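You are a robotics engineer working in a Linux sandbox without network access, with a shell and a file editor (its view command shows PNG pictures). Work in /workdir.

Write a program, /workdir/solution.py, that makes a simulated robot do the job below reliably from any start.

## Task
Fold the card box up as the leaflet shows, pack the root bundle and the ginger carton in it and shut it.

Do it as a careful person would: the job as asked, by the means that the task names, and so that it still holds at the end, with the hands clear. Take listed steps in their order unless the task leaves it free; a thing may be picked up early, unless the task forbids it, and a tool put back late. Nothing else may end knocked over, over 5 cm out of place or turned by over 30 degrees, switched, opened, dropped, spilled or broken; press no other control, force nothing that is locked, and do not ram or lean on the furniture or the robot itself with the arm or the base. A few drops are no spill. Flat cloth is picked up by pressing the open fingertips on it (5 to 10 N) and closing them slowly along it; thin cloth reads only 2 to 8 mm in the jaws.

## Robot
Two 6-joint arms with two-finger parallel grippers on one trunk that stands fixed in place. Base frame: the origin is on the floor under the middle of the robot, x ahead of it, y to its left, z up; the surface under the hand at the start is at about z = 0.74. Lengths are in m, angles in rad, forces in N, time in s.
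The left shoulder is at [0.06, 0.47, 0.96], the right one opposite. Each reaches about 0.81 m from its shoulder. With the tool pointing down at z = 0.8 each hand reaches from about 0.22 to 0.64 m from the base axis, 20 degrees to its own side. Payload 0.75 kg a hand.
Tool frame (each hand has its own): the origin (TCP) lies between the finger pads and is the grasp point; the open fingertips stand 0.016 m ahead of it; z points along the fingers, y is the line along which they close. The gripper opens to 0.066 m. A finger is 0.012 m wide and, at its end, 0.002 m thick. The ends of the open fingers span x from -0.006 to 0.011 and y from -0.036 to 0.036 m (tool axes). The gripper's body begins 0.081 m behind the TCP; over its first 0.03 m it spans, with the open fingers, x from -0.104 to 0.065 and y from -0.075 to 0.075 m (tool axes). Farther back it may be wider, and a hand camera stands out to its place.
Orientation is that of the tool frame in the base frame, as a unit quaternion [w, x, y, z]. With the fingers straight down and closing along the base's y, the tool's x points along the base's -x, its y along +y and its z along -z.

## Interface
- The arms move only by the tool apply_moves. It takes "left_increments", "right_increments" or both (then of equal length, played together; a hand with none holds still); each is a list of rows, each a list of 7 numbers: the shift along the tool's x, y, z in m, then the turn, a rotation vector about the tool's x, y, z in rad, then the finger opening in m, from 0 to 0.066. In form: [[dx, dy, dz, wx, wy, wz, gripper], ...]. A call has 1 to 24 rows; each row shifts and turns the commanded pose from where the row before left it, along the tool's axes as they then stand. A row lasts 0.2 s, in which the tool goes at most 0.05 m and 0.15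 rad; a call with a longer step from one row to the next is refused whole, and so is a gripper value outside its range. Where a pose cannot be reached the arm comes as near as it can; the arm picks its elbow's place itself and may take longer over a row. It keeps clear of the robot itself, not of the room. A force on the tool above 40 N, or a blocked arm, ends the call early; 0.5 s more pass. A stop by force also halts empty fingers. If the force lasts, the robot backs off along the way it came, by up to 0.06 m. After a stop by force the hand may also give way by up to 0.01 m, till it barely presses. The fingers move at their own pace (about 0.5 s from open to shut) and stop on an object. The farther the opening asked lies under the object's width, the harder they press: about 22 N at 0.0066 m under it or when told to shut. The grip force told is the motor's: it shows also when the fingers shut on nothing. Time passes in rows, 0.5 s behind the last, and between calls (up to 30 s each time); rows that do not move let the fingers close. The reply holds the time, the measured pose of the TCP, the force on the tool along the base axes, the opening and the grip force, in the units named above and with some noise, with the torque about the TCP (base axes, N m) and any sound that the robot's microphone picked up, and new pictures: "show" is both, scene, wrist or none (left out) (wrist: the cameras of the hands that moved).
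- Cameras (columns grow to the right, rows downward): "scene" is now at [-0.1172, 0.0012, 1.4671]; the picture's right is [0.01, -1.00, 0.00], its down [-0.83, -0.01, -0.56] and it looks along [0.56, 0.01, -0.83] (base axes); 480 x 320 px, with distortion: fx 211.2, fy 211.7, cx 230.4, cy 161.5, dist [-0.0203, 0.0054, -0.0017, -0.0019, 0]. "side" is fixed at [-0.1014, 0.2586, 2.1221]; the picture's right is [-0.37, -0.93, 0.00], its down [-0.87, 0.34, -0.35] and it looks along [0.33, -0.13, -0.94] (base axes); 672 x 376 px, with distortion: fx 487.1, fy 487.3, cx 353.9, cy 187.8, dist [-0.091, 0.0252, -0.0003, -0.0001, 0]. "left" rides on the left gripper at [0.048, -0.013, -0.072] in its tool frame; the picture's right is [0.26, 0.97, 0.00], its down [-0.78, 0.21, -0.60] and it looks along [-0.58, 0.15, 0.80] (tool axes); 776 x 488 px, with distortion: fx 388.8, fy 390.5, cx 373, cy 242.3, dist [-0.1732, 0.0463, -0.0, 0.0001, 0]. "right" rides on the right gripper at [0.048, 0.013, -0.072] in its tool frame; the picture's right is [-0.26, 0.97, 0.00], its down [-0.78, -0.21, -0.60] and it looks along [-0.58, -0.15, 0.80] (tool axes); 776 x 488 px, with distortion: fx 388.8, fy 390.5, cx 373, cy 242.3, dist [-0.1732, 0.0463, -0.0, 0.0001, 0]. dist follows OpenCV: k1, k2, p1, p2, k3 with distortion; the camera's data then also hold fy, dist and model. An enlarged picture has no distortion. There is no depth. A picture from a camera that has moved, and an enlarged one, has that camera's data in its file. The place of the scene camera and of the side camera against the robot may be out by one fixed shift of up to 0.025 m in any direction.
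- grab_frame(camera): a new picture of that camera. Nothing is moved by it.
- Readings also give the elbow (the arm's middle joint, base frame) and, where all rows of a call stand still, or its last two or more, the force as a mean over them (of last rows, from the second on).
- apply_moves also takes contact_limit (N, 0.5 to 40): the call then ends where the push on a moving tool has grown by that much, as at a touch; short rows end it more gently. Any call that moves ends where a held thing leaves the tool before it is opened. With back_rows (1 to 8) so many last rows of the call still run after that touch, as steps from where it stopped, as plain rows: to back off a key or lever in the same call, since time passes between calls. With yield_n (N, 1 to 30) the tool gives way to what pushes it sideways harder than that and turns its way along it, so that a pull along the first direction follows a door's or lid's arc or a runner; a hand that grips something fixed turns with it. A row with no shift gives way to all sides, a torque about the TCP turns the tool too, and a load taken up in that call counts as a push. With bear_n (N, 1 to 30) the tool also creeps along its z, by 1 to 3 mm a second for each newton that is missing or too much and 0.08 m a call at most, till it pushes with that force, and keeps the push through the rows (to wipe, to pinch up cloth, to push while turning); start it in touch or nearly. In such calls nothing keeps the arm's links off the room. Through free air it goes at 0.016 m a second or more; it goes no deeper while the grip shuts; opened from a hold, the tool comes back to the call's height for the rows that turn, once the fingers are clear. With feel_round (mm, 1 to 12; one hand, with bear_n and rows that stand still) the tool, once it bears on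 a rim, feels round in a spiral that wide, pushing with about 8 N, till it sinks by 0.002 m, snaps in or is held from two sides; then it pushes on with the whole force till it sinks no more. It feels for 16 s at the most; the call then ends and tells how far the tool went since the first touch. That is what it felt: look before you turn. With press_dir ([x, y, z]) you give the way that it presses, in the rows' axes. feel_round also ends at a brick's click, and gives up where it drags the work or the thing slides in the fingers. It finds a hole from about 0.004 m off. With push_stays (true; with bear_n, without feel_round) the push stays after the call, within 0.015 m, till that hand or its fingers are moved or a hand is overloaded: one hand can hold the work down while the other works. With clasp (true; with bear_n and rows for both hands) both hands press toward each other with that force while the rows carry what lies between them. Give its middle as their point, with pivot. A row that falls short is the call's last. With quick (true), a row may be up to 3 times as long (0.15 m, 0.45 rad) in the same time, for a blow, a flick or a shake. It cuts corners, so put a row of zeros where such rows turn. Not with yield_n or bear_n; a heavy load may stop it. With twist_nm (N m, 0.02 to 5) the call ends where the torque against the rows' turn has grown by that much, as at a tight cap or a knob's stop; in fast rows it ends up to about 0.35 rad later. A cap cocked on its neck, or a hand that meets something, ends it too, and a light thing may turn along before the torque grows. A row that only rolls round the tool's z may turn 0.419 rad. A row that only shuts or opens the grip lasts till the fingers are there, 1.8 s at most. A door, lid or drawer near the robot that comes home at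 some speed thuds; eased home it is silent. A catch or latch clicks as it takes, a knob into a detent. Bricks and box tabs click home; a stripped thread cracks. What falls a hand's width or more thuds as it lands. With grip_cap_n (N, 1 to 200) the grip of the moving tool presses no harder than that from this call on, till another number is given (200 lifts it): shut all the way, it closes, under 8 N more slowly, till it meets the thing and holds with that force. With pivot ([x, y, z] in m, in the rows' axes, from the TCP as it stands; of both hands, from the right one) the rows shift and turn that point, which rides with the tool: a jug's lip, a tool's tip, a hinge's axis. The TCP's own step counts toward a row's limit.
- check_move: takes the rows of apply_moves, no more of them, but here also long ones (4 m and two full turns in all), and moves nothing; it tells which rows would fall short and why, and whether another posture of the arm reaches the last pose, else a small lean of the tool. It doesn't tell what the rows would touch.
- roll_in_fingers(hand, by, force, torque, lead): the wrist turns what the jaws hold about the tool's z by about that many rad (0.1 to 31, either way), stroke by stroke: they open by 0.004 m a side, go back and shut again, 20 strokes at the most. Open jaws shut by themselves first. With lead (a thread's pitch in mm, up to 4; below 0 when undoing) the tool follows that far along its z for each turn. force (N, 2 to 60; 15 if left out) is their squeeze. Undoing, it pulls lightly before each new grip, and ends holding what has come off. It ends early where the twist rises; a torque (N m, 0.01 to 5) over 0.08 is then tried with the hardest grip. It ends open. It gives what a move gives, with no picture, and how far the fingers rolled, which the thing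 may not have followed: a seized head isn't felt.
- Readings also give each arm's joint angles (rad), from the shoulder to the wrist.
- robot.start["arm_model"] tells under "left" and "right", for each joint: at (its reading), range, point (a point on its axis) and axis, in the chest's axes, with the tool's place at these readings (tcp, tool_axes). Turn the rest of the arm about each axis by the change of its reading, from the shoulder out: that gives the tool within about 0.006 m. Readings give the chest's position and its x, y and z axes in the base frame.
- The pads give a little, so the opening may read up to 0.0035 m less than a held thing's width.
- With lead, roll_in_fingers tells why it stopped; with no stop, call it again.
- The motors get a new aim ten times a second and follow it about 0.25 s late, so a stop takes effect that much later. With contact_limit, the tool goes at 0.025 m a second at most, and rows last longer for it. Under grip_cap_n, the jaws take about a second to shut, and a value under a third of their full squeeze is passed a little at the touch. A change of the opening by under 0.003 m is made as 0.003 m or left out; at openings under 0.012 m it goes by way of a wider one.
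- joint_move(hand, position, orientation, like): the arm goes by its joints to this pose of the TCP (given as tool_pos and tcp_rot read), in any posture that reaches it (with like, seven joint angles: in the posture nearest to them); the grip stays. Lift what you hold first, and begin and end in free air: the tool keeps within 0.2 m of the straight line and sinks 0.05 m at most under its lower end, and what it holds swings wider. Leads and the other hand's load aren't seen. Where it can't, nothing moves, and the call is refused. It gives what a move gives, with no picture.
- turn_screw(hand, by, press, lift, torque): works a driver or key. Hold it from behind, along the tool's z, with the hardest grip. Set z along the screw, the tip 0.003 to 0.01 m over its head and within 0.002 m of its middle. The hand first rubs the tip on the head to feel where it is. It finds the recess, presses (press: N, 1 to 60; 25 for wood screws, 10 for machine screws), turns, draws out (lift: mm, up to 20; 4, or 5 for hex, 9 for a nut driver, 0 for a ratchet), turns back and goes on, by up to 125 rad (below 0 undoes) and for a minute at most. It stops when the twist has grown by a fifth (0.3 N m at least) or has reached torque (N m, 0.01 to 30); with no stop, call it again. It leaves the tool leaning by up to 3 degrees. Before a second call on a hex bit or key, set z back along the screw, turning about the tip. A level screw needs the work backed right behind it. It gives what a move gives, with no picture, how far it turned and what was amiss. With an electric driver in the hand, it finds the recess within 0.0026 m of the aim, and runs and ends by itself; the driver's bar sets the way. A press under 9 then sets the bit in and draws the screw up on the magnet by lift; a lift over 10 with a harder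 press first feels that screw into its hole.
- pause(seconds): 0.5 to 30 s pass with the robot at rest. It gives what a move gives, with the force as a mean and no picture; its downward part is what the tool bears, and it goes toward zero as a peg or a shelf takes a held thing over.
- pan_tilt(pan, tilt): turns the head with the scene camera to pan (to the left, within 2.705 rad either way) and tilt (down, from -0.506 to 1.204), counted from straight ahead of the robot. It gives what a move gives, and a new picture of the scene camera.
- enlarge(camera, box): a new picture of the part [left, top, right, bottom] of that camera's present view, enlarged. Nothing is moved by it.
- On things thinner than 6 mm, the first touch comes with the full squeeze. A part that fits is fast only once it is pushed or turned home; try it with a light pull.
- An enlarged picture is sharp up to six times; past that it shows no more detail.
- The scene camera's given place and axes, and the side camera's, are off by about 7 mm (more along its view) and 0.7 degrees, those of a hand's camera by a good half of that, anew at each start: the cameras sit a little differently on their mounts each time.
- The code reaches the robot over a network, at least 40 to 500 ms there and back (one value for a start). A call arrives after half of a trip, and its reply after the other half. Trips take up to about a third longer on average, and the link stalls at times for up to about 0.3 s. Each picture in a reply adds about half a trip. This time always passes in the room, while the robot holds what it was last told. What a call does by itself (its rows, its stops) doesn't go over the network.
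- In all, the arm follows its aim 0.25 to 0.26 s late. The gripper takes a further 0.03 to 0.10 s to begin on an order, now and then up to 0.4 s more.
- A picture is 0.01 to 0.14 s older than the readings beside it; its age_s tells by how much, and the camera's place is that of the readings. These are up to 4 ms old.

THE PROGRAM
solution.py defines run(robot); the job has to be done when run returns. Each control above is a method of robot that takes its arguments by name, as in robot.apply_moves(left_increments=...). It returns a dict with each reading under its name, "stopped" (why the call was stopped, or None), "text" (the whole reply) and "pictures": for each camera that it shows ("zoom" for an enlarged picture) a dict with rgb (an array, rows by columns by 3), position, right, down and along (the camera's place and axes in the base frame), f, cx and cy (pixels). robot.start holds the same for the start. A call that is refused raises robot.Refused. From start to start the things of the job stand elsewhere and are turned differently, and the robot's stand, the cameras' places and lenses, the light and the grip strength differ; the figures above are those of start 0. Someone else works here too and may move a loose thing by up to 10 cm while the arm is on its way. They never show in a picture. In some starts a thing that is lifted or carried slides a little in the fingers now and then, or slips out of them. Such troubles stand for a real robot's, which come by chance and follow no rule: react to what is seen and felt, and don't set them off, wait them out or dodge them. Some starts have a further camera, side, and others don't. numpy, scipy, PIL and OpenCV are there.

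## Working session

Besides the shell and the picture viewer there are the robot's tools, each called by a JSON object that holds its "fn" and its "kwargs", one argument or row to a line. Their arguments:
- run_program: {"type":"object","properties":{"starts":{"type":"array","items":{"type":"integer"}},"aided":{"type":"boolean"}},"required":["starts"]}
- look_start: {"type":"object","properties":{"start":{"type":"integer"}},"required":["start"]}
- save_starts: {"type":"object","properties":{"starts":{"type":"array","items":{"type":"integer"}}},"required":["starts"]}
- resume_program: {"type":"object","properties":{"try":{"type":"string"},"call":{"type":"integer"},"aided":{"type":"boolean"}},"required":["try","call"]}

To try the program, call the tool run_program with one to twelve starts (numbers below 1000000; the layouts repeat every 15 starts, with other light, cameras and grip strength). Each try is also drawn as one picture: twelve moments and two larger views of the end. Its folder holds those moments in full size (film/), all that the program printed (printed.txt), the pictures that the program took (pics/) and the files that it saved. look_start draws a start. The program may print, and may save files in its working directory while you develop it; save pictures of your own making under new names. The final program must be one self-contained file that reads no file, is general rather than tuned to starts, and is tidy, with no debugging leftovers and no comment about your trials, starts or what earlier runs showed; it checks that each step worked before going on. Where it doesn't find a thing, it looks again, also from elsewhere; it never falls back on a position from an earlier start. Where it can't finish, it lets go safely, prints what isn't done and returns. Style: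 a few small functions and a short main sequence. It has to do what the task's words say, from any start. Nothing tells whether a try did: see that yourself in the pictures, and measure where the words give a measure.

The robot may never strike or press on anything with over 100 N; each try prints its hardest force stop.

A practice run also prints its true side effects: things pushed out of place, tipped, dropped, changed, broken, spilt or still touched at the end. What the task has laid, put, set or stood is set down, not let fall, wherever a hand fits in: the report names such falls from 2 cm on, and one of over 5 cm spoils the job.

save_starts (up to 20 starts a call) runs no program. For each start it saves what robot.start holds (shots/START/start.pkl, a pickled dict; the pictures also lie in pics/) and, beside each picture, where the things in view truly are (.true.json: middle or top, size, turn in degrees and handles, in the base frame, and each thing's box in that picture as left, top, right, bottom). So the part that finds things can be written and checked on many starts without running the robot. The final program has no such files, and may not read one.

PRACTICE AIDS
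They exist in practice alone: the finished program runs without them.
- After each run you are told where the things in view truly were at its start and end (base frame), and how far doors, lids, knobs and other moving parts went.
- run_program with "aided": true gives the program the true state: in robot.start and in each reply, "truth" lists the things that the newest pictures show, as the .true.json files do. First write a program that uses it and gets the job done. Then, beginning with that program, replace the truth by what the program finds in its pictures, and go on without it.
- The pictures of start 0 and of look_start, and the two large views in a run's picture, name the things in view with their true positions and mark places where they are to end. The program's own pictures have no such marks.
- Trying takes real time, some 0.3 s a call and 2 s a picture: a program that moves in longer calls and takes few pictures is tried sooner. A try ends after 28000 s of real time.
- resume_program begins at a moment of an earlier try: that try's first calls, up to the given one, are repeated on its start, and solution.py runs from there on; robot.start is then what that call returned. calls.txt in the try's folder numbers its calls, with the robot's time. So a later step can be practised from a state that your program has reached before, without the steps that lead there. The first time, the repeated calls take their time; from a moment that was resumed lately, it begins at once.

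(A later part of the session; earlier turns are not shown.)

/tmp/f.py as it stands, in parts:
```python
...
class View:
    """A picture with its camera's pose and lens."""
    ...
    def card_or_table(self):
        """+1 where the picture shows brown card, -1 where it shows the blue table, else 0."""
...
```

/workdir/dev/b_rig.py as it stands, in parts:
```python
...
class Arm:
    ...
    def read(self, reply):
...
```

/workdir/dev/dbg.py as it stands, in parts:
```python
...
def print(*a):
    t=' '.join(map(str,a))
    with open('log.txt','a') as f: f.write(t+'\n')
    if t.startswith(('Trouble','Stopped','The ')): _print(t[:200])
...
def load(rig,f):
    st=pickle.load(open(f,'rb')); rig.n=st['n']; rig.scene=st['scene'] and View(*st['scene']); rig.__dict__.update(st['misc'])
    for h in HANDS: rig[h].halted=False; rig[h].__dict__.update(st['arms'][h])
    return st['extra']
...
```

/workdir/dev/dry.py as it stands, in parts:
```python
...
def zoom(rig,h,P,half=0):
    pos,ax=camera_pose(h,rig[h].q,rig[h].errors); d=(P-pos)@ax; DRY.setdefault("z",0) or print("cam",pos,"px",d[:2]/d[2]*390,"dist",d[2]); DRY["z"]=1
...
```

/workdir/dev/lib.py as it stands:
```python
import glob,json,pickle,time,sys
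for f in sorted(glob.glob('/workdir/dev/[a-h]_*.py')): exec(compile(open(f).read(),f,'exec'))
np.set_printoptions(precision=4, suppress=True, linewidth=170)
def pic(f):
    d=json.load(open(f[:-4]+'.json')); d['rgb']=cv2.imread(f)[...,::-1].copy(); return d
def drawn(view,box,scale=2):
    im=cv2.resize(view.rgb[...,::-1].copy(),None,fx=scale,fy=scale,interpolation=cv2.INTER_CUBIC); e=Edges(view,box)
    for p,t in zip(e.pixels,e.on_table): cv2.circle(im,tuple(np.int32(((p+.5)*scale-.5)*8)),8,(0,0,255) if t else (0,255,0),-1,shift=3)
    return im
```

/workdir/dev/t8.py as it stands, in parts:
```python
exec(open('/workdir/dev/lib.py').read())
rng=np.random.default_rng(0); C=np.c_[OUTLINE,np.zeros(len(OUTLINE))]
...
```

```bash
cd /workdir; cat runs/053_start118/log.txt | cut -c1-200; ls runs/053_start118/pics; echo; grep -A22 "CHECKPOINT pack" runs/053_start107/log.txt | grep -v tuck| cut -c1-150; tail -22 runs/053_start107/log.txt | cut -c1-150; grep "calib\|OFF" runs/053_start107/log.txt; grep -h "^lid" runs/053*/log.txt runs/051*/log.txt | cut -c1-100 | awk 'NR%2==0'; python3 - <<'E'
import glob,cv2,numpy as np
fs=sorted(glob.glob('/workdir/runs/053_start118/pics/*.png'))[:12]
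ims=[]
for f in fs:
    im=cv2.resize(cv2.imread(f),(600,400)); cv2.putText(im,f.split('/')[-1],(5,22),0,0.7,(0,255,255),2); ims.append(im)
while len(ims)%3: ims.append(ims[0]*0)
cv2.imwrite('/tmp/m.png',np.vstack([np.hstack(ims[i:i+3]) for i in range(0,9,3)]))
E
```

```text
blank [ 0.288   0.096  -1.6755] 0.24 0.98 #5  
blank [ 0.292   0.104  -1.6755] 0.23 0.98 #9  
blank [ 0.264   0.064  -1.6755] 0.20 0.98 #13  
blank [ 0.276   0.116  -1.6755] 0.16 1.00 #17  
blank [ 0.224   0.04   -1.7279] 0.15 0.94 #21  
Stopped: the flat box is not to be seen. Not done: find the box; put the two items aside; lay the flat box ready; fold the sides up; fold the ears in; roll the front wall over; fold the lid's wings an
000_left.json
000_left.png
000_right.json
000_right.png
000_scene.json
000_scene.png
000_side.json
000_side.png
003_scene.json
003_scene.png
004_scene.json
004_scene.png
005_zoom.json
005_zoom.png
007_left.json
007_left.png
010_zoom.json
010_zoom.png
012_right.json
012_right.png
015_zoom.json
015_zoom.png
017_left.json
017_left.png
020_zoom.json
020_zoom.png
022_right.json
022_right.png
025_zoom.json
025_zoom.png

CHECKPOINT pack call 424
  t 1123.4
pinched #429 l err [ 1.8  2.8 -2.8] F [1. 1. 7.] w 1.8 bw=45
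carried #430 l err [ 1.9  1.2 -2.5] F [17. 17.  3.] w 1.8 
LOOK #453 survey BAD [0.436 0.003 1.588] [ 1.  -1.1  0.1] back=90(89) lid=61(61) wing+=88(88) wing-=87(94)
lid #457 r err [ 1.6 -0.9  6.1] F [-15.  16.   7.] w 0.0 lid=75 llw=87 rlw=88 rs=90 bw=90
drawn #458 r err [ 3.6 -3.2  6.8] F [-15.  17.   6.] w 0.0 
lid #459 r err [ 8.8 -4.2 23.9] F [ 1. -0. 21.] w 0.0 
Trouble: the lid does not go right down
lid #470 r err [ 0.9 -0.5  0.8] F [-5.  6.  4.] w 0.0 ls=89
lid #471 r err [ 5.9 -3.5 20.1] F [-17.  20.  16.] w 0.0 
tuck #445 r err [-1.2 -1.4 -1.1] F [-11.   9.   6.] w 0.0 
tuck #446 l err [ 1.5 -1.  -1.3] F [10.  9.  6.] w 0.0 llw=90 rlw=93 lid=36 lbe=90
tuck #446 r err [-1.5 -0.1 -1.2] F [-10.   9.   8.] w 0.0 
tuck #447 l err [ 2.9 -1.  -1.6] F [10.  9.  8.] w 0.0 lid=49
tuck #447 r err [-0.6 -2.7 -0.5] F [-10.  10.   9.] w 0.0 
tuck #448 l err [ 2.3 -1.3 -1.5] F [11.  8.  9.] w 0.0 llw=89 rlw=94 lid=61
tuck #448 r err [-0.9 -1.6  0.2] F [-10.   8.  10.] w 0.0 
LOOK #453 survey BAD [0.436 0.003 1.588] [ 1.  -1.1  0.1] back=90(89) lid=61(61) wing+=88(88) wing-=87(94)
lid #457 r err [ 1.6 -0.9  6.1] F [-15.  16.   7.] w 0.0 lid=75 llw=87 rlw=88 rs=90 bw=90
drawn #458 r err [ 3.6 -3.2  6.8] F [-15.  17.   6.] w 0.0 
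lid #459 r err [ 8.8 -4.2 23.9] F [ 1. -0. 21.] w 0.0 
Trouble: the lid does not go right down
lid #470 r err [ 0.9 -0.5  0.8] F [-5.  6.  4.] w 0.0 ls=89
lid #471 r err [ 5.9 -3.5 20.1] F [-17.  20.  16.] w 0.0 
Trouble: the lid does not go right down
lid #483 r err [-0.3 -1.1  1.9] F [-5.  6.  4.] w 0.0 
lid #484 r err [ 6.6 -4.2 20.5] F [-9. 10. 17.] w 0.0 
Trouble: the lid does not go right down
lid #495 r err [ 0.4 -0.3  3.4] F [-7.  6.  5.] w 0.0 
lid #496 r err [ 5.9 -3.6 23.6] F [-1.  2. 20.] w 0.0 
Trouble: the lid does not go right down
Stopped: the lid does not stay shut. Not done: shut the lid.
calibration 7 [0.5 0.9 1.  0.6 0.6 1.  0.3 1.1 0.4 1.  0.6 0.9 0.9 0.5 0.9] #39  
OFF [-0.9807  2.7117  0.    ] 0.734870246482632
CHECKPOINT calibrate call 40
lid #448 r err [ 0.2  1.  -2. ] F [-10.  12.   5.] w 0.0 lid=92
lid #439 r err [ 1.3  0.2 -0.8] F [-6.  6.  5.] w 0.0 lid=90
lid #459 r err [ 8.8 -4.2 23.9] F [ 1. -0. 21.] w 0.0 
lid #471 r err [ 5.9 -3.5 20.1] F [-17.  20.  16.] w 0.0 
lid #484 r err [ 6.6 -4.2 20.5] F [-9. 10. 17.] w 0.0 
lid #496 r err [ 5.9 -3.6 23.6] F [-1.  2. 20.] w 0.0 
lid #435 r err [1.6 0.  0.3] F [ 5. -5.  8.] w 0.0 lid=91
lid #430 r err [ 1.4 -0.5  0.5] F [ 6. -4.  8.] w 0.0 lid=89
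lid #446 r err [ 0.7  0.3 -0.2] F [ 5. -4.  8.] w 0.0 lid=92
lid #440 r err [ 1.6 -0.5  2.1] F [ 6. -7.  8.] w 0.0 lid=90
lid #438 r err [ 0.9 -0.3 -0.8] F [-4.  5.  6.] w 0.0 lid=90
lid #450 r err [ 0.   1.  -0.3] F [-3.  5.  7.] w 0.0 lid=91
lid #458 r err [ 1.3 -0.8  0.8] F [ 5. -3.  8.] w 0.0 lid=90
lid #462 r err [-0.2  0.8 -1.8] F [-3.  4.  6.] w 0.0 lid=91 ls=89
lid #495 r err [ 0.2  0.3 -1.3] F [ 3. -2.  8.] w 0.0 lid=92 llw=88 ls=89
lid #479 r err [-0.7  0.5 -2.1] F [-1.  2.  8.] w 0.0 lid=92
lid #513 r err [ 1.  -0.4 -0.7] F [-2.  3.  7.] w 0.0 lid=90
lid #469 r err [ 0.3  0.8 -0. ] F [2. 0. 6.] w 0.0 lid=90
lid #443 r err [ 0.8 -0.3 -0.2] F [-2.  3.  5.] w 0.0 lid=89
lid #514 r err [-0.1 -0.3 -0.6] F [-4.  6.  5.] w 0.0 lid=91 llw=88
lid #469 r err [1.3 0.4 0.8] F [1. 0. 8.] w 0.0 lid=89
lid #485 r err [ 0.5  0.4 -0.9] F [ 5. -5.  8.] w 0.0 lid=92
lid #497 r err [ 0.   0.  -0.6] F [-9.  9.  6.] w 0.0 lid=90
lid #461 r err [ 1.7 -0.8  0.5] F [ 3. -2.  8.] w 0.0 lid=89
lid #482 r err [ 0.8 -0.4 -0.1] F [-7.  8.  6.] w 0.0 lid=90
lid #460 r err [-0.   0.9 -2.3] F [ 6. -6.  8.] w 0.0 lid=93 ls=90
```

View /tmp/m.png

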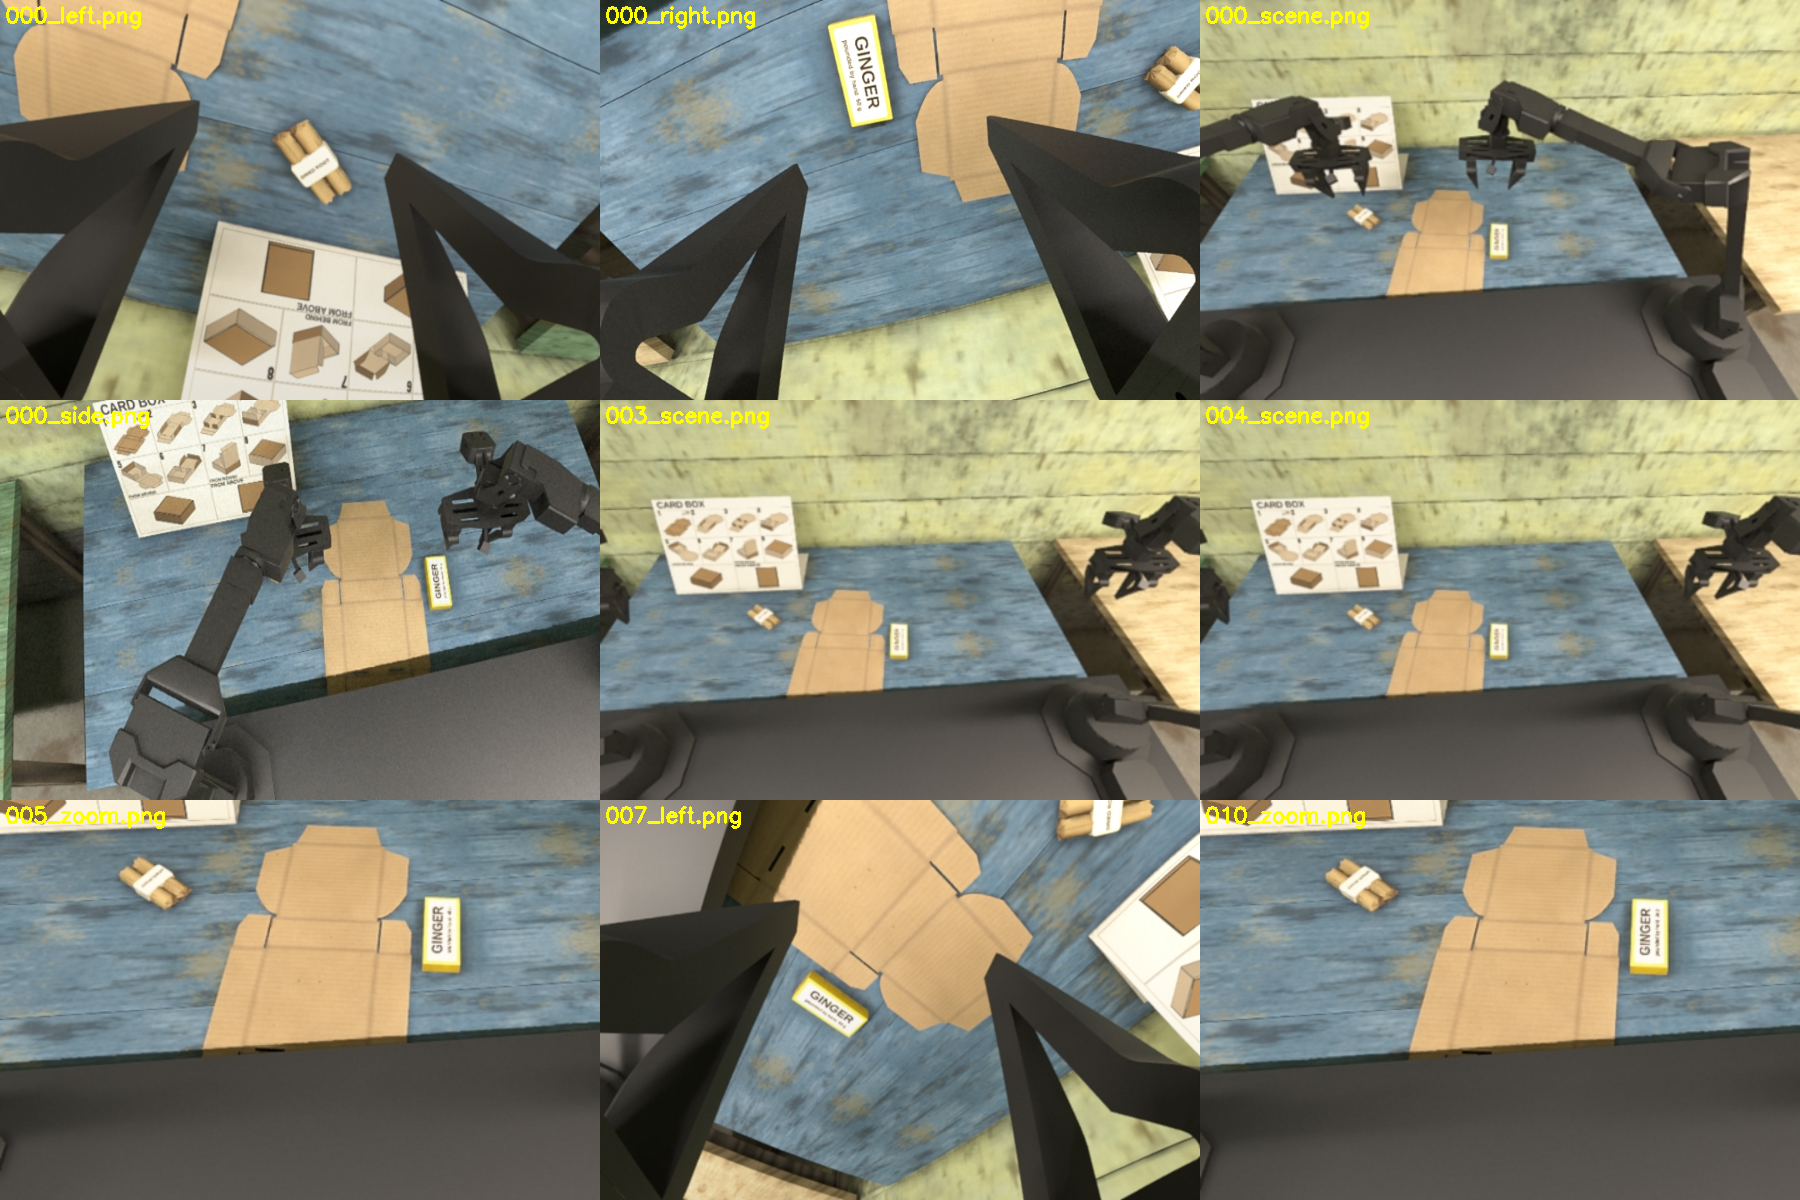

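```bash
cd /workdir; grep -h "^blank" runs/053*/log.txt runs/051*/log.txt runs/049*/log.txt | awk '{print $(NF-2),$(NF-1)}' | sort | tr '\n' ';'; cat > /tmp/a.py <<'E'
exec(open('/workdir/dev/lib.py').read())
v=View(pic('/workdir/runs/053_start118/pics/005_zoom.png')); c=v.card_or_table(); print(v.rgb.shape,v.scale)
top=np.hstack([v.rgb[...,::-1],np.uint8(np.dstack([c*127+127]*3))])
fs=sorted(glob.glob('/workdir/runs/053_start107/pics/*zoom.png'))[-9:]; ims=[]
for f in fs[::2]+fs[1:2]:
    im=cv2.resize(cv2.imread(f),(600,400)); cv2.putText(im,f.split('/')[-1],(5,22),0,0.7,(0,255,255),2); ims.append(im)
top=cv2.resize(top,(1800,600))
cv2.imwrite('/tmp/m.png',np.vstack([top,np.hstack(ims[:3]),np.hstack(ims[3:])]))
E
python3 /tmp/a.py; python3 - <<'E'
import pickle,glob
for f in sorted(glob.glob('/workdir/runs/053_start107/look*.pk'))[-10:]:
    d=pickle.load(open(f,'rb')); print(f[-6:-3],d['who'],d['tr']['pose'].round(3),{k:d['tr']['angles'][k] for k in ('lid','flap','back','wing+','wing-')},round(d['angles']['lid']))
for r in sorted(glob.glob('/workdir/runs/05[13]_*')):
    fs=sorted(glob.glob(r+'/look*.pk'))
    for f in fs:
        d=pickle.load(open(f,'rb'))
        if d['hoped'] and d['hoped'].get('lid')==61: print(r[-8:],d['tr']['angles']['flap'],end='; ')
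E
```

```text
0.15 0.94;0.16 1.00;0.20 0.98;0.23 0.98;0.24 0.98;0.52 0.99;0.53 0.99;0.58 1.00;0.59 1.00;0.60 1.00;0.60 1.00;0.63 0.99;0.63 1.00;0.65 1.00;0.68 1.00;0.70 1.00;0.73 1.00;0.74 1.00;0.76 1.00;0.77 1.00;0.78 1.00;0.78 1.00;0.79 0.99;0.79 1.00;0.79 1.00;0.81 1.00;0.85 1.00;0.87 1.00;0.88 1.00;0.88 1.00;0.88 1.00;0.91 1.00;0.93 1.00;0.95 1.00;0.95 1.00;0.95 1.00;0.95 1.00;0.96 1.00;0.98 1.00;0.98 1.00;(320, 480, 3) 0.6024935597033076
441 confirm [0.432 0.    1.553] {'lid': 16.9, 'flap': 101.0, 'back': 44.7, 'wing+': 60.2, 'wing-': 56.9} 13
453 survey [0.437 0.    1.588] {'lid': 60.9, 'flap': 100.9, 'back': 90.4, 'wing+': 88.2, 'wing-': 86.7} 13
455 confirm [0.437 0.    1.588] {'lid': 60.9, 'flap': 100.9, 'back': 90.4, 'wing+': 88.2, 'wing-': 86.7} 61
466 survey [0.46  0.004 1.571] {'lid': 75.0, 'flap': 100.8, 'back': 90.1, 'wing+': 87.7, 'wing-': 87.1} 61
468 confirm [0.46  0.004 1.571] {'lid': 75.0, 'flap': 100.8, 'back': 90.1, 'wing+': 87.7, 'wing-': 87.1} 77
479 survey [ 4.670e-01 -1.000e-03  1.536e+00] {'lid': 74.8, 'flap': 100.8, 'back': 90.3, 'wing+': 87.7, 'wing-': 87.1} 77
481 confirm [ 4.670e-01 -1.000e-03  1.536e+00] {'lid': 74.8, 'flap': 100.8, 'back': 90.3, 'wing+': 87.7, 'wing-': 87.1} 77
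491 survey [ 4.750e-01 -1.000e-03  1.501e+00] {'lid': 75.0, 'flap': 100.7, 'back': 90.1, 'wing+': 87.6, 'wing-': 87.1} 77
493 confirm [ 4.750e-01 -1.000e-03  1.501e+00] {'lid': 75.0, 'flap': 100.7, 'back': 90.1, 'wing+': 87.6, 'wing-': 87.1} 76
503 survey [ 4.800e-01 -1.000e-03  1.484e+00] {'lid': 91.1, 'flap': 100.7, 'back': 90.5, 'wing+': 87.8, 'wing-': 87.7} 76
_start15 103.3; _start17 103.4; _start19 102.7; _start20 102.7; _start21 103.1; _start22 101.7; _start24 103.5; _start25 101.2; _start26 103.5; _start28 103.4; _start29 103.3; _start38 103.3; start102 103.5; start103 103.5; start107 100.9; start108 103.5; start111 103.5; start112 103.5; start113 103.5; start114 101.1; start115 103.5; start116 101.0; start117 102.4; start117 102.4; 
```

View /tmp/m.png

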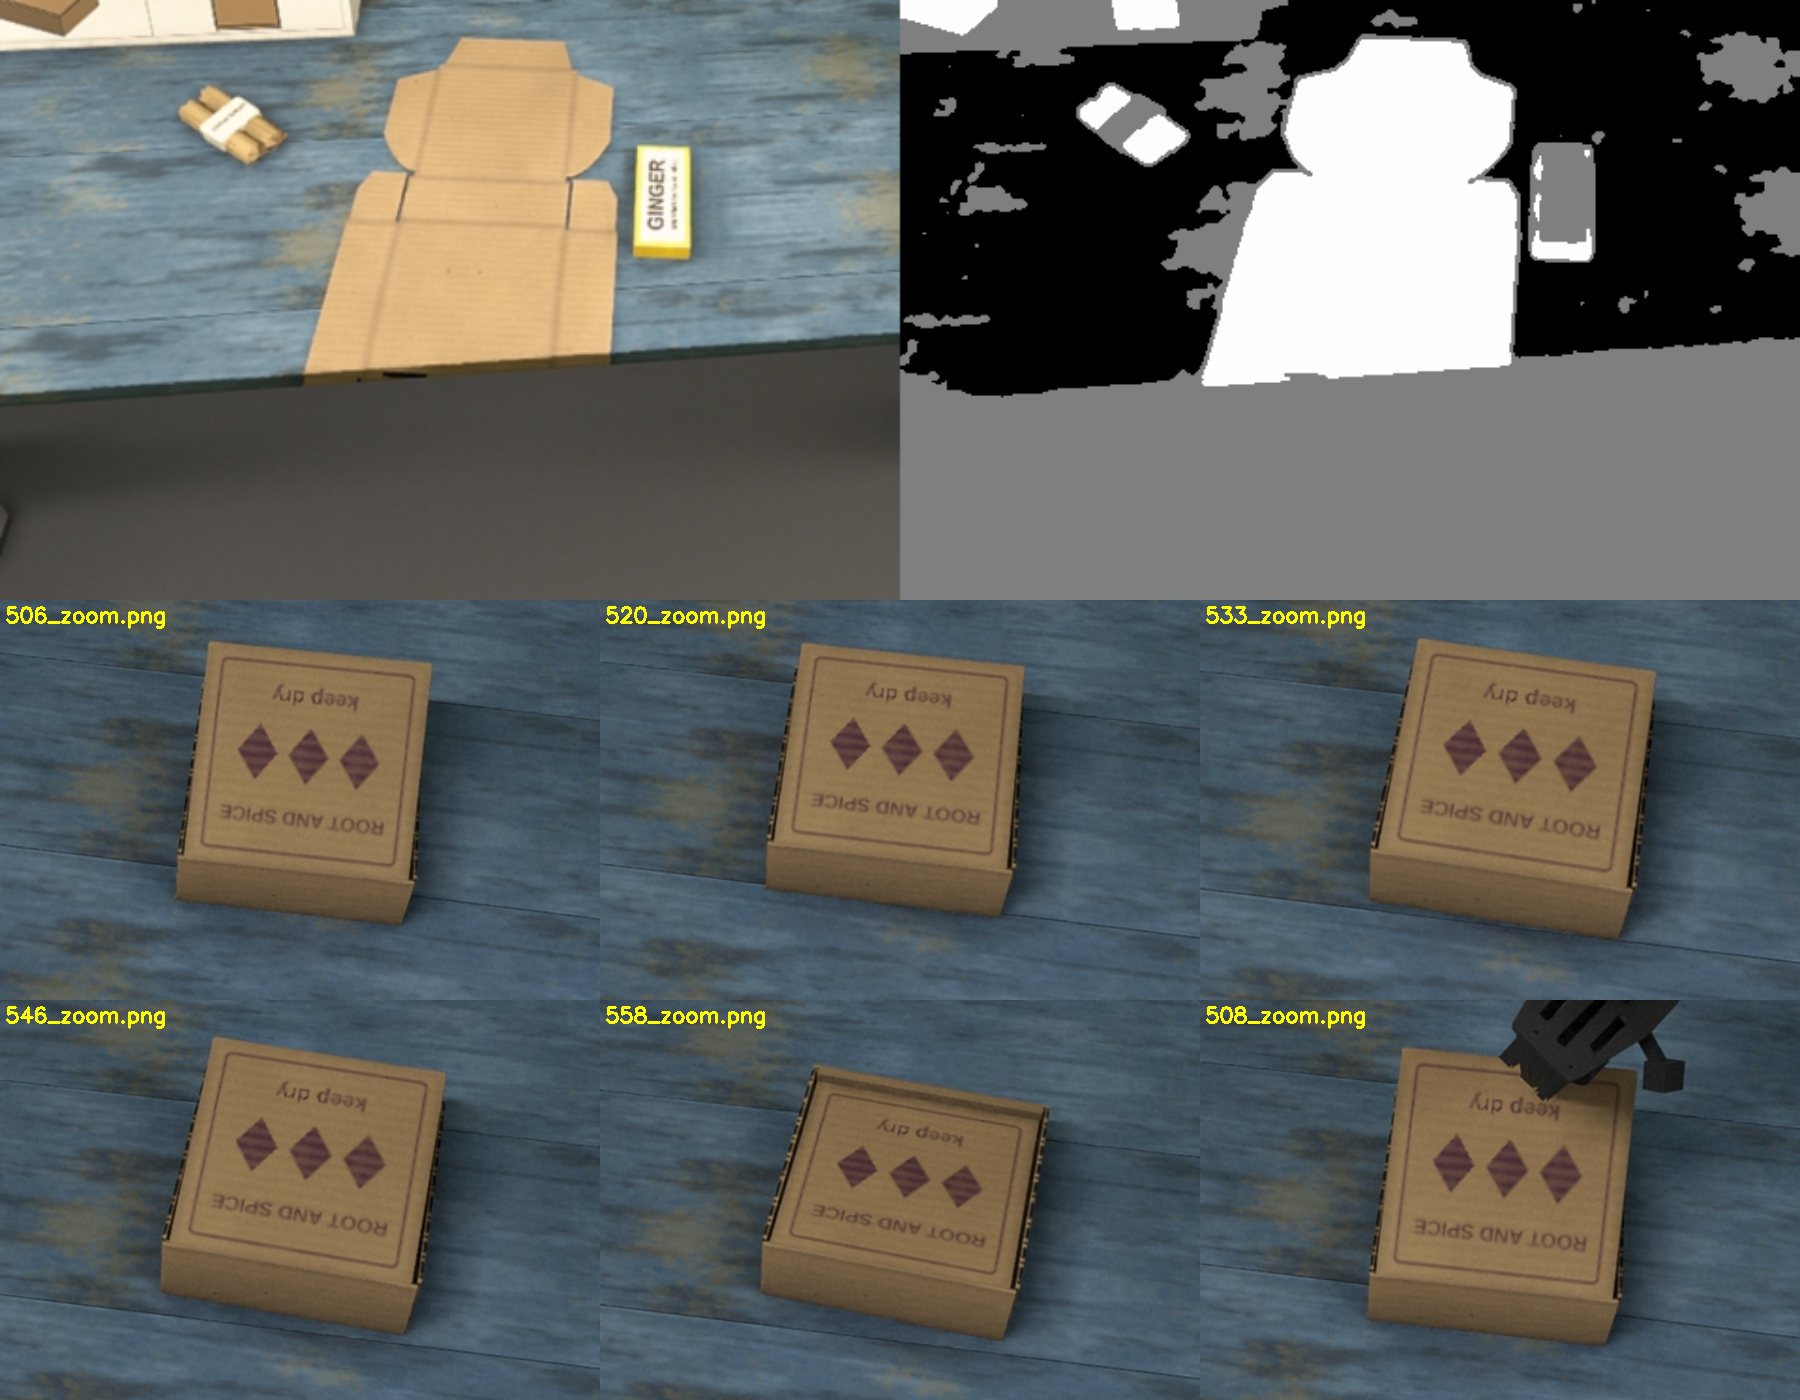

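```bash
cd /workdir; grep -B3 -A32 "CHECKPOINT wings_and_flap" runs/053_start117/log.txt | cut -c1-130 | head -5; grep -B6 -A40 "Trouble: stopped" runs/053_start117/log.txt | grep -v "^tuck.* l err" | cut -c1-130 | head -60; echo; grep -B4 -A5 "STOPPED.*force" runs/053_start102/log.txt | cut -c1-140; echo; grep -B12 -A8 "stands at" runs/053_start111/log.txt | cut -c1-140; grep -h "sweep.*lf=" runs/05[13]*/log.txt | cut -c1-100
```

```text
sweep #341 r err [ 1.5  0.2 -2.6] F [7. 9. 8.] w 65.1 lf=164 lid=0 bw=-0
free #344  lf=102
LOOK #347 survey ok [ 0.349  0.172 -3.142] [ 1.7  0.8 -0.5] flap=102(102)
CHECKPOINT wings_and_flap call 347
  t None
item w 0.049 z 0.011 #57  
item w 0.049 z 0.026 #58  
item down #59 r err [-0.6  0.   1.7] F [-1. -2.  5.] w 48.5 
item [0.3676 0.2357 1.9854] seen [array([0.3668, 0.2336, 1.9572])] #66  
item w 0.049 z 0.008 #69  
   STOPPED 70 stopped in row 7 (left hand): the held thing left the tool; the commanded pose is now the measured one
Trouble: stopped in row 7 (left hand): the held thing left the tool; the commanded pose is now the measured one
item [0.3663 0.2699 2.0197] seen [array([0.3653, 0.2687, 2.0208])] #78  
item w 0.048 z 0.007 #81  
item w 0.048 z 0.024 #82  
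item down #83 l err [-0.2  0.7  0.9] F [-1.  5.  6.] w 48.3 
CHECKPOINT clear_table call 88
  t None
CHECKPOINT place_blank call 98
  t None
nipped #103 r err [ 1.2 -1.1 -0.7] F [ 7. -2. 19.] w 59.8 
raised #104 r err [ 1.4 -0.9 -1. ] F [17. -9. 18.] w 59.4 rs=12
raised #106 r err [ 0.9 -0.3 -0.7] F [16. -7. 19.] w 58.7 rs=17
raised #108 r err [ 0.5  0.1 -0.7] F [17. -6. 18.] w 57.9 rs=25
free #110  rs=7
touch #120 r err [ 0.5 -1.  -0. ] F [  5. -11.  14.] w 65.0 
under #121 r err [ 2.3  1.3 -1.9] F [  5.  -4. -10.] w 65.9 rs=9
sweep #122 r err [ 0.6 -1.  -0.9] F [ 19. -10.  13.] w 65.6 rs=138 rfe=-5 rbe=-5
free #125  rs=85 rbe=-6 rfe=-7
nipped #133 l err [-0.4 -2.5 -1.9] F [-11.  -9.  18.] w 60.5 
raised #134 l err [-0.4 -2.3 -1.7] F [-16. -10.  17.] w 59.8 ls=12
raised #136 l err [ 0.4 -1.4 -1.6] F [-16. -10.  17.] w 59.4 ls=18
raised #138 l err [ 0.6 -1.  -1.6] F [-17.  -8.  18.] w 58.4 ls=25
free #140  ls=7
touch #150 l err [ 0.2 -0.7 -0.9] F [ -8. -12.  14.] w 65.1 
under #151 l err [-1.1 -0.4 -1.9] F [-5. -0. -9.] w 65.9 ls=10
sweep #152 l err [-0.7 -0.9 -1.2] F [-16. -11.  13.] w 65.6 ls=138 lbe=-5 lfe=-5
free #155  ls=85 lbe=-6 lfe=-6
CHECKPOINT sides_up call 158
  t None
pinched #165 r err [-0.5 -0.6 -2.8] F [-8.  7.  7.] w 1.9 rbe=-7 rs=89
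ear #166 r err [-0.2  2.1 -1.1] F [ 13. -13.   1.] w 2.6 rbe=148 rs=86
free #169  rbe=89 rs=85
LOOK #172 survey ok [ 0.336  0.003 -1.606] [ 0.7  0.8 -0.6] back ear+=89(88)
pinched #179 l err [ 1.5  0.1 -1.1] F [9. 9. 8.] w 1.9 ls=90
ear #180 l err [ 2.5 -1.3 -1. ] F [-15. -17.   3.] w 2.1 lbe=151 ls=89
free #183  lbe=90 ls=85
pinched #194 r err [-0.5 -1.3 -0.7] F [-4.  2.  9.] w 2.1 rfe=-6 rs=91
ear #195 r err [ 0.4  3.3 -0.5] F [14. -2.  2.] w 1.9 rfe=151 rs=89
free #198  rfe=87 rs=86
pinched #209 l err [ 0.1  1.  -1.3] F [4. 2. 8.] w 1.9 ls=90
ear #210 l err [ 2.1 -3.5 -1.1] F [-16.  -9.   3.] w 2.1 lfe=147

OFF [ 1.785  -3.8739  0.    ] -0.937767960299295
CHECKPOINT calibrate call 42
  t None
item [ 0.3741 -0.2605  1.7315] seen [array([ 0.3737, -0.2587,  1.6789])] #45  
   STOPPED 48 stopped in row 1 (right hand): the force on the tool passed its limit at 47 N (the readings are from after the stop); the comm
item w 0.063 z 0.015 #48  
Trouble: the item is not in the right hand
item [ 0.3178 -0.3038  1.8632] seen [array([ 0.3165, -0.3026,  1.8261])] #57  
item w 0.049 z 0.008 #60  
item w 0.049 z 0.021 #61  

free #77  rs=6
touch #87 r err [ 0.8  0.1 -0.2] F [  7. -11.  12.] w 65.2 
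under #88 r err [ 2.5  0.2 -2.4] F [  4.  -2. -10.] w 65.9 rs=9
sweep #89 r err [ 2.  -0.8 -1.2] F [17. -9. 14.] w 65.7 rs=138 rfe=-5 rbe=-5
free #92  rs=85 rbe=-6 rfe=-6
nipped #100 l err [-1.8 -0.7 -1.6] F [-4. -2.  6.] w 55.3 
raised #101 l err [-1.9 -0.6 -2.5] F [-16.  -8.  18.] w 51.2 ls=10
free #103  ls=0
touch #113 l err [-0.7 -1.1 -1.2] F [-6. -8. 13.] w 65.5 
under #114 l err [-6.5  3.  -3.8] F [-12.  -5. -10.] w 65.9 
sweep #115 l err [ 0.2 -5.5 -5.3] F [-10.  -9.   7.] w 65.9 ls=38
free #118  ls=35
The side- stands at only 37 degrees.
touch #128 l err [-0.6 -1.3 -1.1] F [ -5. -11.  13.] w 65.4 
under #129 l err [ 0.5 -0.2  0.2] F [-3. -2. -9.] w 65.9 
sweep #130 l err [-1.2 -1.7 -1.2] F [-17. -11.  12.] w 65.8 ls=138 lfe=-4 lbe=-4
free #133  ls=85 lfe=-8 lbe=-8
CHECKPOINT sides_up call 136
  t None
pinched #143 r err [-0.6 -1.  -0.6] F [-3.  2.  7.] w 1.8 rs=89
ear #144 r err [-1.3  0.9  0.2] F [ 14. -14.   2.] w 2.0 rbe=150
sweep #350 r err [ 2.3 -0.2 -2.7] F [ 7.  9. 10.] w 65.5 lf=164 lid=0 bw=-0
sweep #352 r err [ 1.5 -0.4 -1.9] F [ 7.  8. 10.] w 65.4 lf=164 lid=0 bw=-0
sweep #386 r err [ 1.6  0.1 -1.6] F [6. 8. 8.] w 65.6 lf=165 lid=0 bw=-0
sweep #342 r err [ 0.8 -0.2 -2.1] F [ 5.  7. 11.] w 65.0 lf=163 lid=0 bw=-0
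sweep #316 r err [ 1.4  0.3 -3.1] F [8. 9. 9.] w 64.8 lf=164 lid=0 bw=-0
sweep #370 r err [ 2.   0.9 -2.7] F [7. 6. 9.] w 65.4 lf=162 lid=0 bw=-0
sweep #342 r err [ 2.1 -0.2 -3. ] F [ 7.  7. 10.] w 65.2 lf=166 lid=0 bw=-0
sweep #358 r err [ 1.2 -1.5 -0.9] F [ 8.  8. 10.] w 65.5 lf=162 lid=0
sweep #370 r err [ 0.   0.4 -2.5] F [ 7.  9. 11.] w 65.3 lf=165 lid=0 bw=-0
sweep #334 r err [ 0.1 -0.4 -2.6] F [6. 6. 9.] w 65.5 lf=164 lid=0 bw=-0
sweep #354 r err [ 2.  -0.8 -2.6] F [7. 9. 9.] w 65.3 lf=166 lid=0 bw=-0
sweep #333 r err [ 2.8 -0.8 -4.6] F [ 7. 10. 10.] w 65.5 lf=170 lid=0 bw=-0
sweep #335 r err [ 1.1  0.8 -4.2] F [ 7.  8. 10.] w 65.1 lf=167 lid=0 bw=-0
sweep #326 r err [-0.2  0.2 -3. ] F [6. 7. 9.] w 65.3 lf=166 lid=0 bw=-0
sweep #345 r err [ 2.  -0.  -1.4] F [ 7.  7. 11.] w 65.5 lf=161 lid=0 bw=-0
sweep #322 r err [ 1.4  0.1 -3. ] F [6. 9. 9.] w 65.6 lf=166 lid=0 bw=-0
sweep #317 r err [ 1.5 -0.2 -3.8] F [ 7.  9. 10.] w 65.5 lf=166 lid=0 bw=-0
sweep #333 r err [ 1.9  0.4 -2.2] F [7. 8. 9.] w 65.5 lf=164 lid=0 bw=-0
sweep #327 r err [ 1.7  0.4 -4.6] F [ 8. 10. 11.] w 65.5 lf=168 lid=0 bw=-0
sweep #325 r err [ 2.   0.4 -1.8] F [ 5.  8. 11.] w 65.4 lf=160 lid=0 bw=-0
sweep #337 r err [ 0.5 -1.1 -4.4] F [8. 8. 9.] w 65.5 lf=171 lid=0 bw=-0
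sweep #344 r err [ 0.6  0.5 -0.8] F [5. 8. 9.] w 65.4 lf=161 lid=0 bw=-0
sweep #341 r err [ 1.5  0.2 -2.6] F [7. 9. 8.] w 65.1 lf=164 lid=0 bw=-0
```

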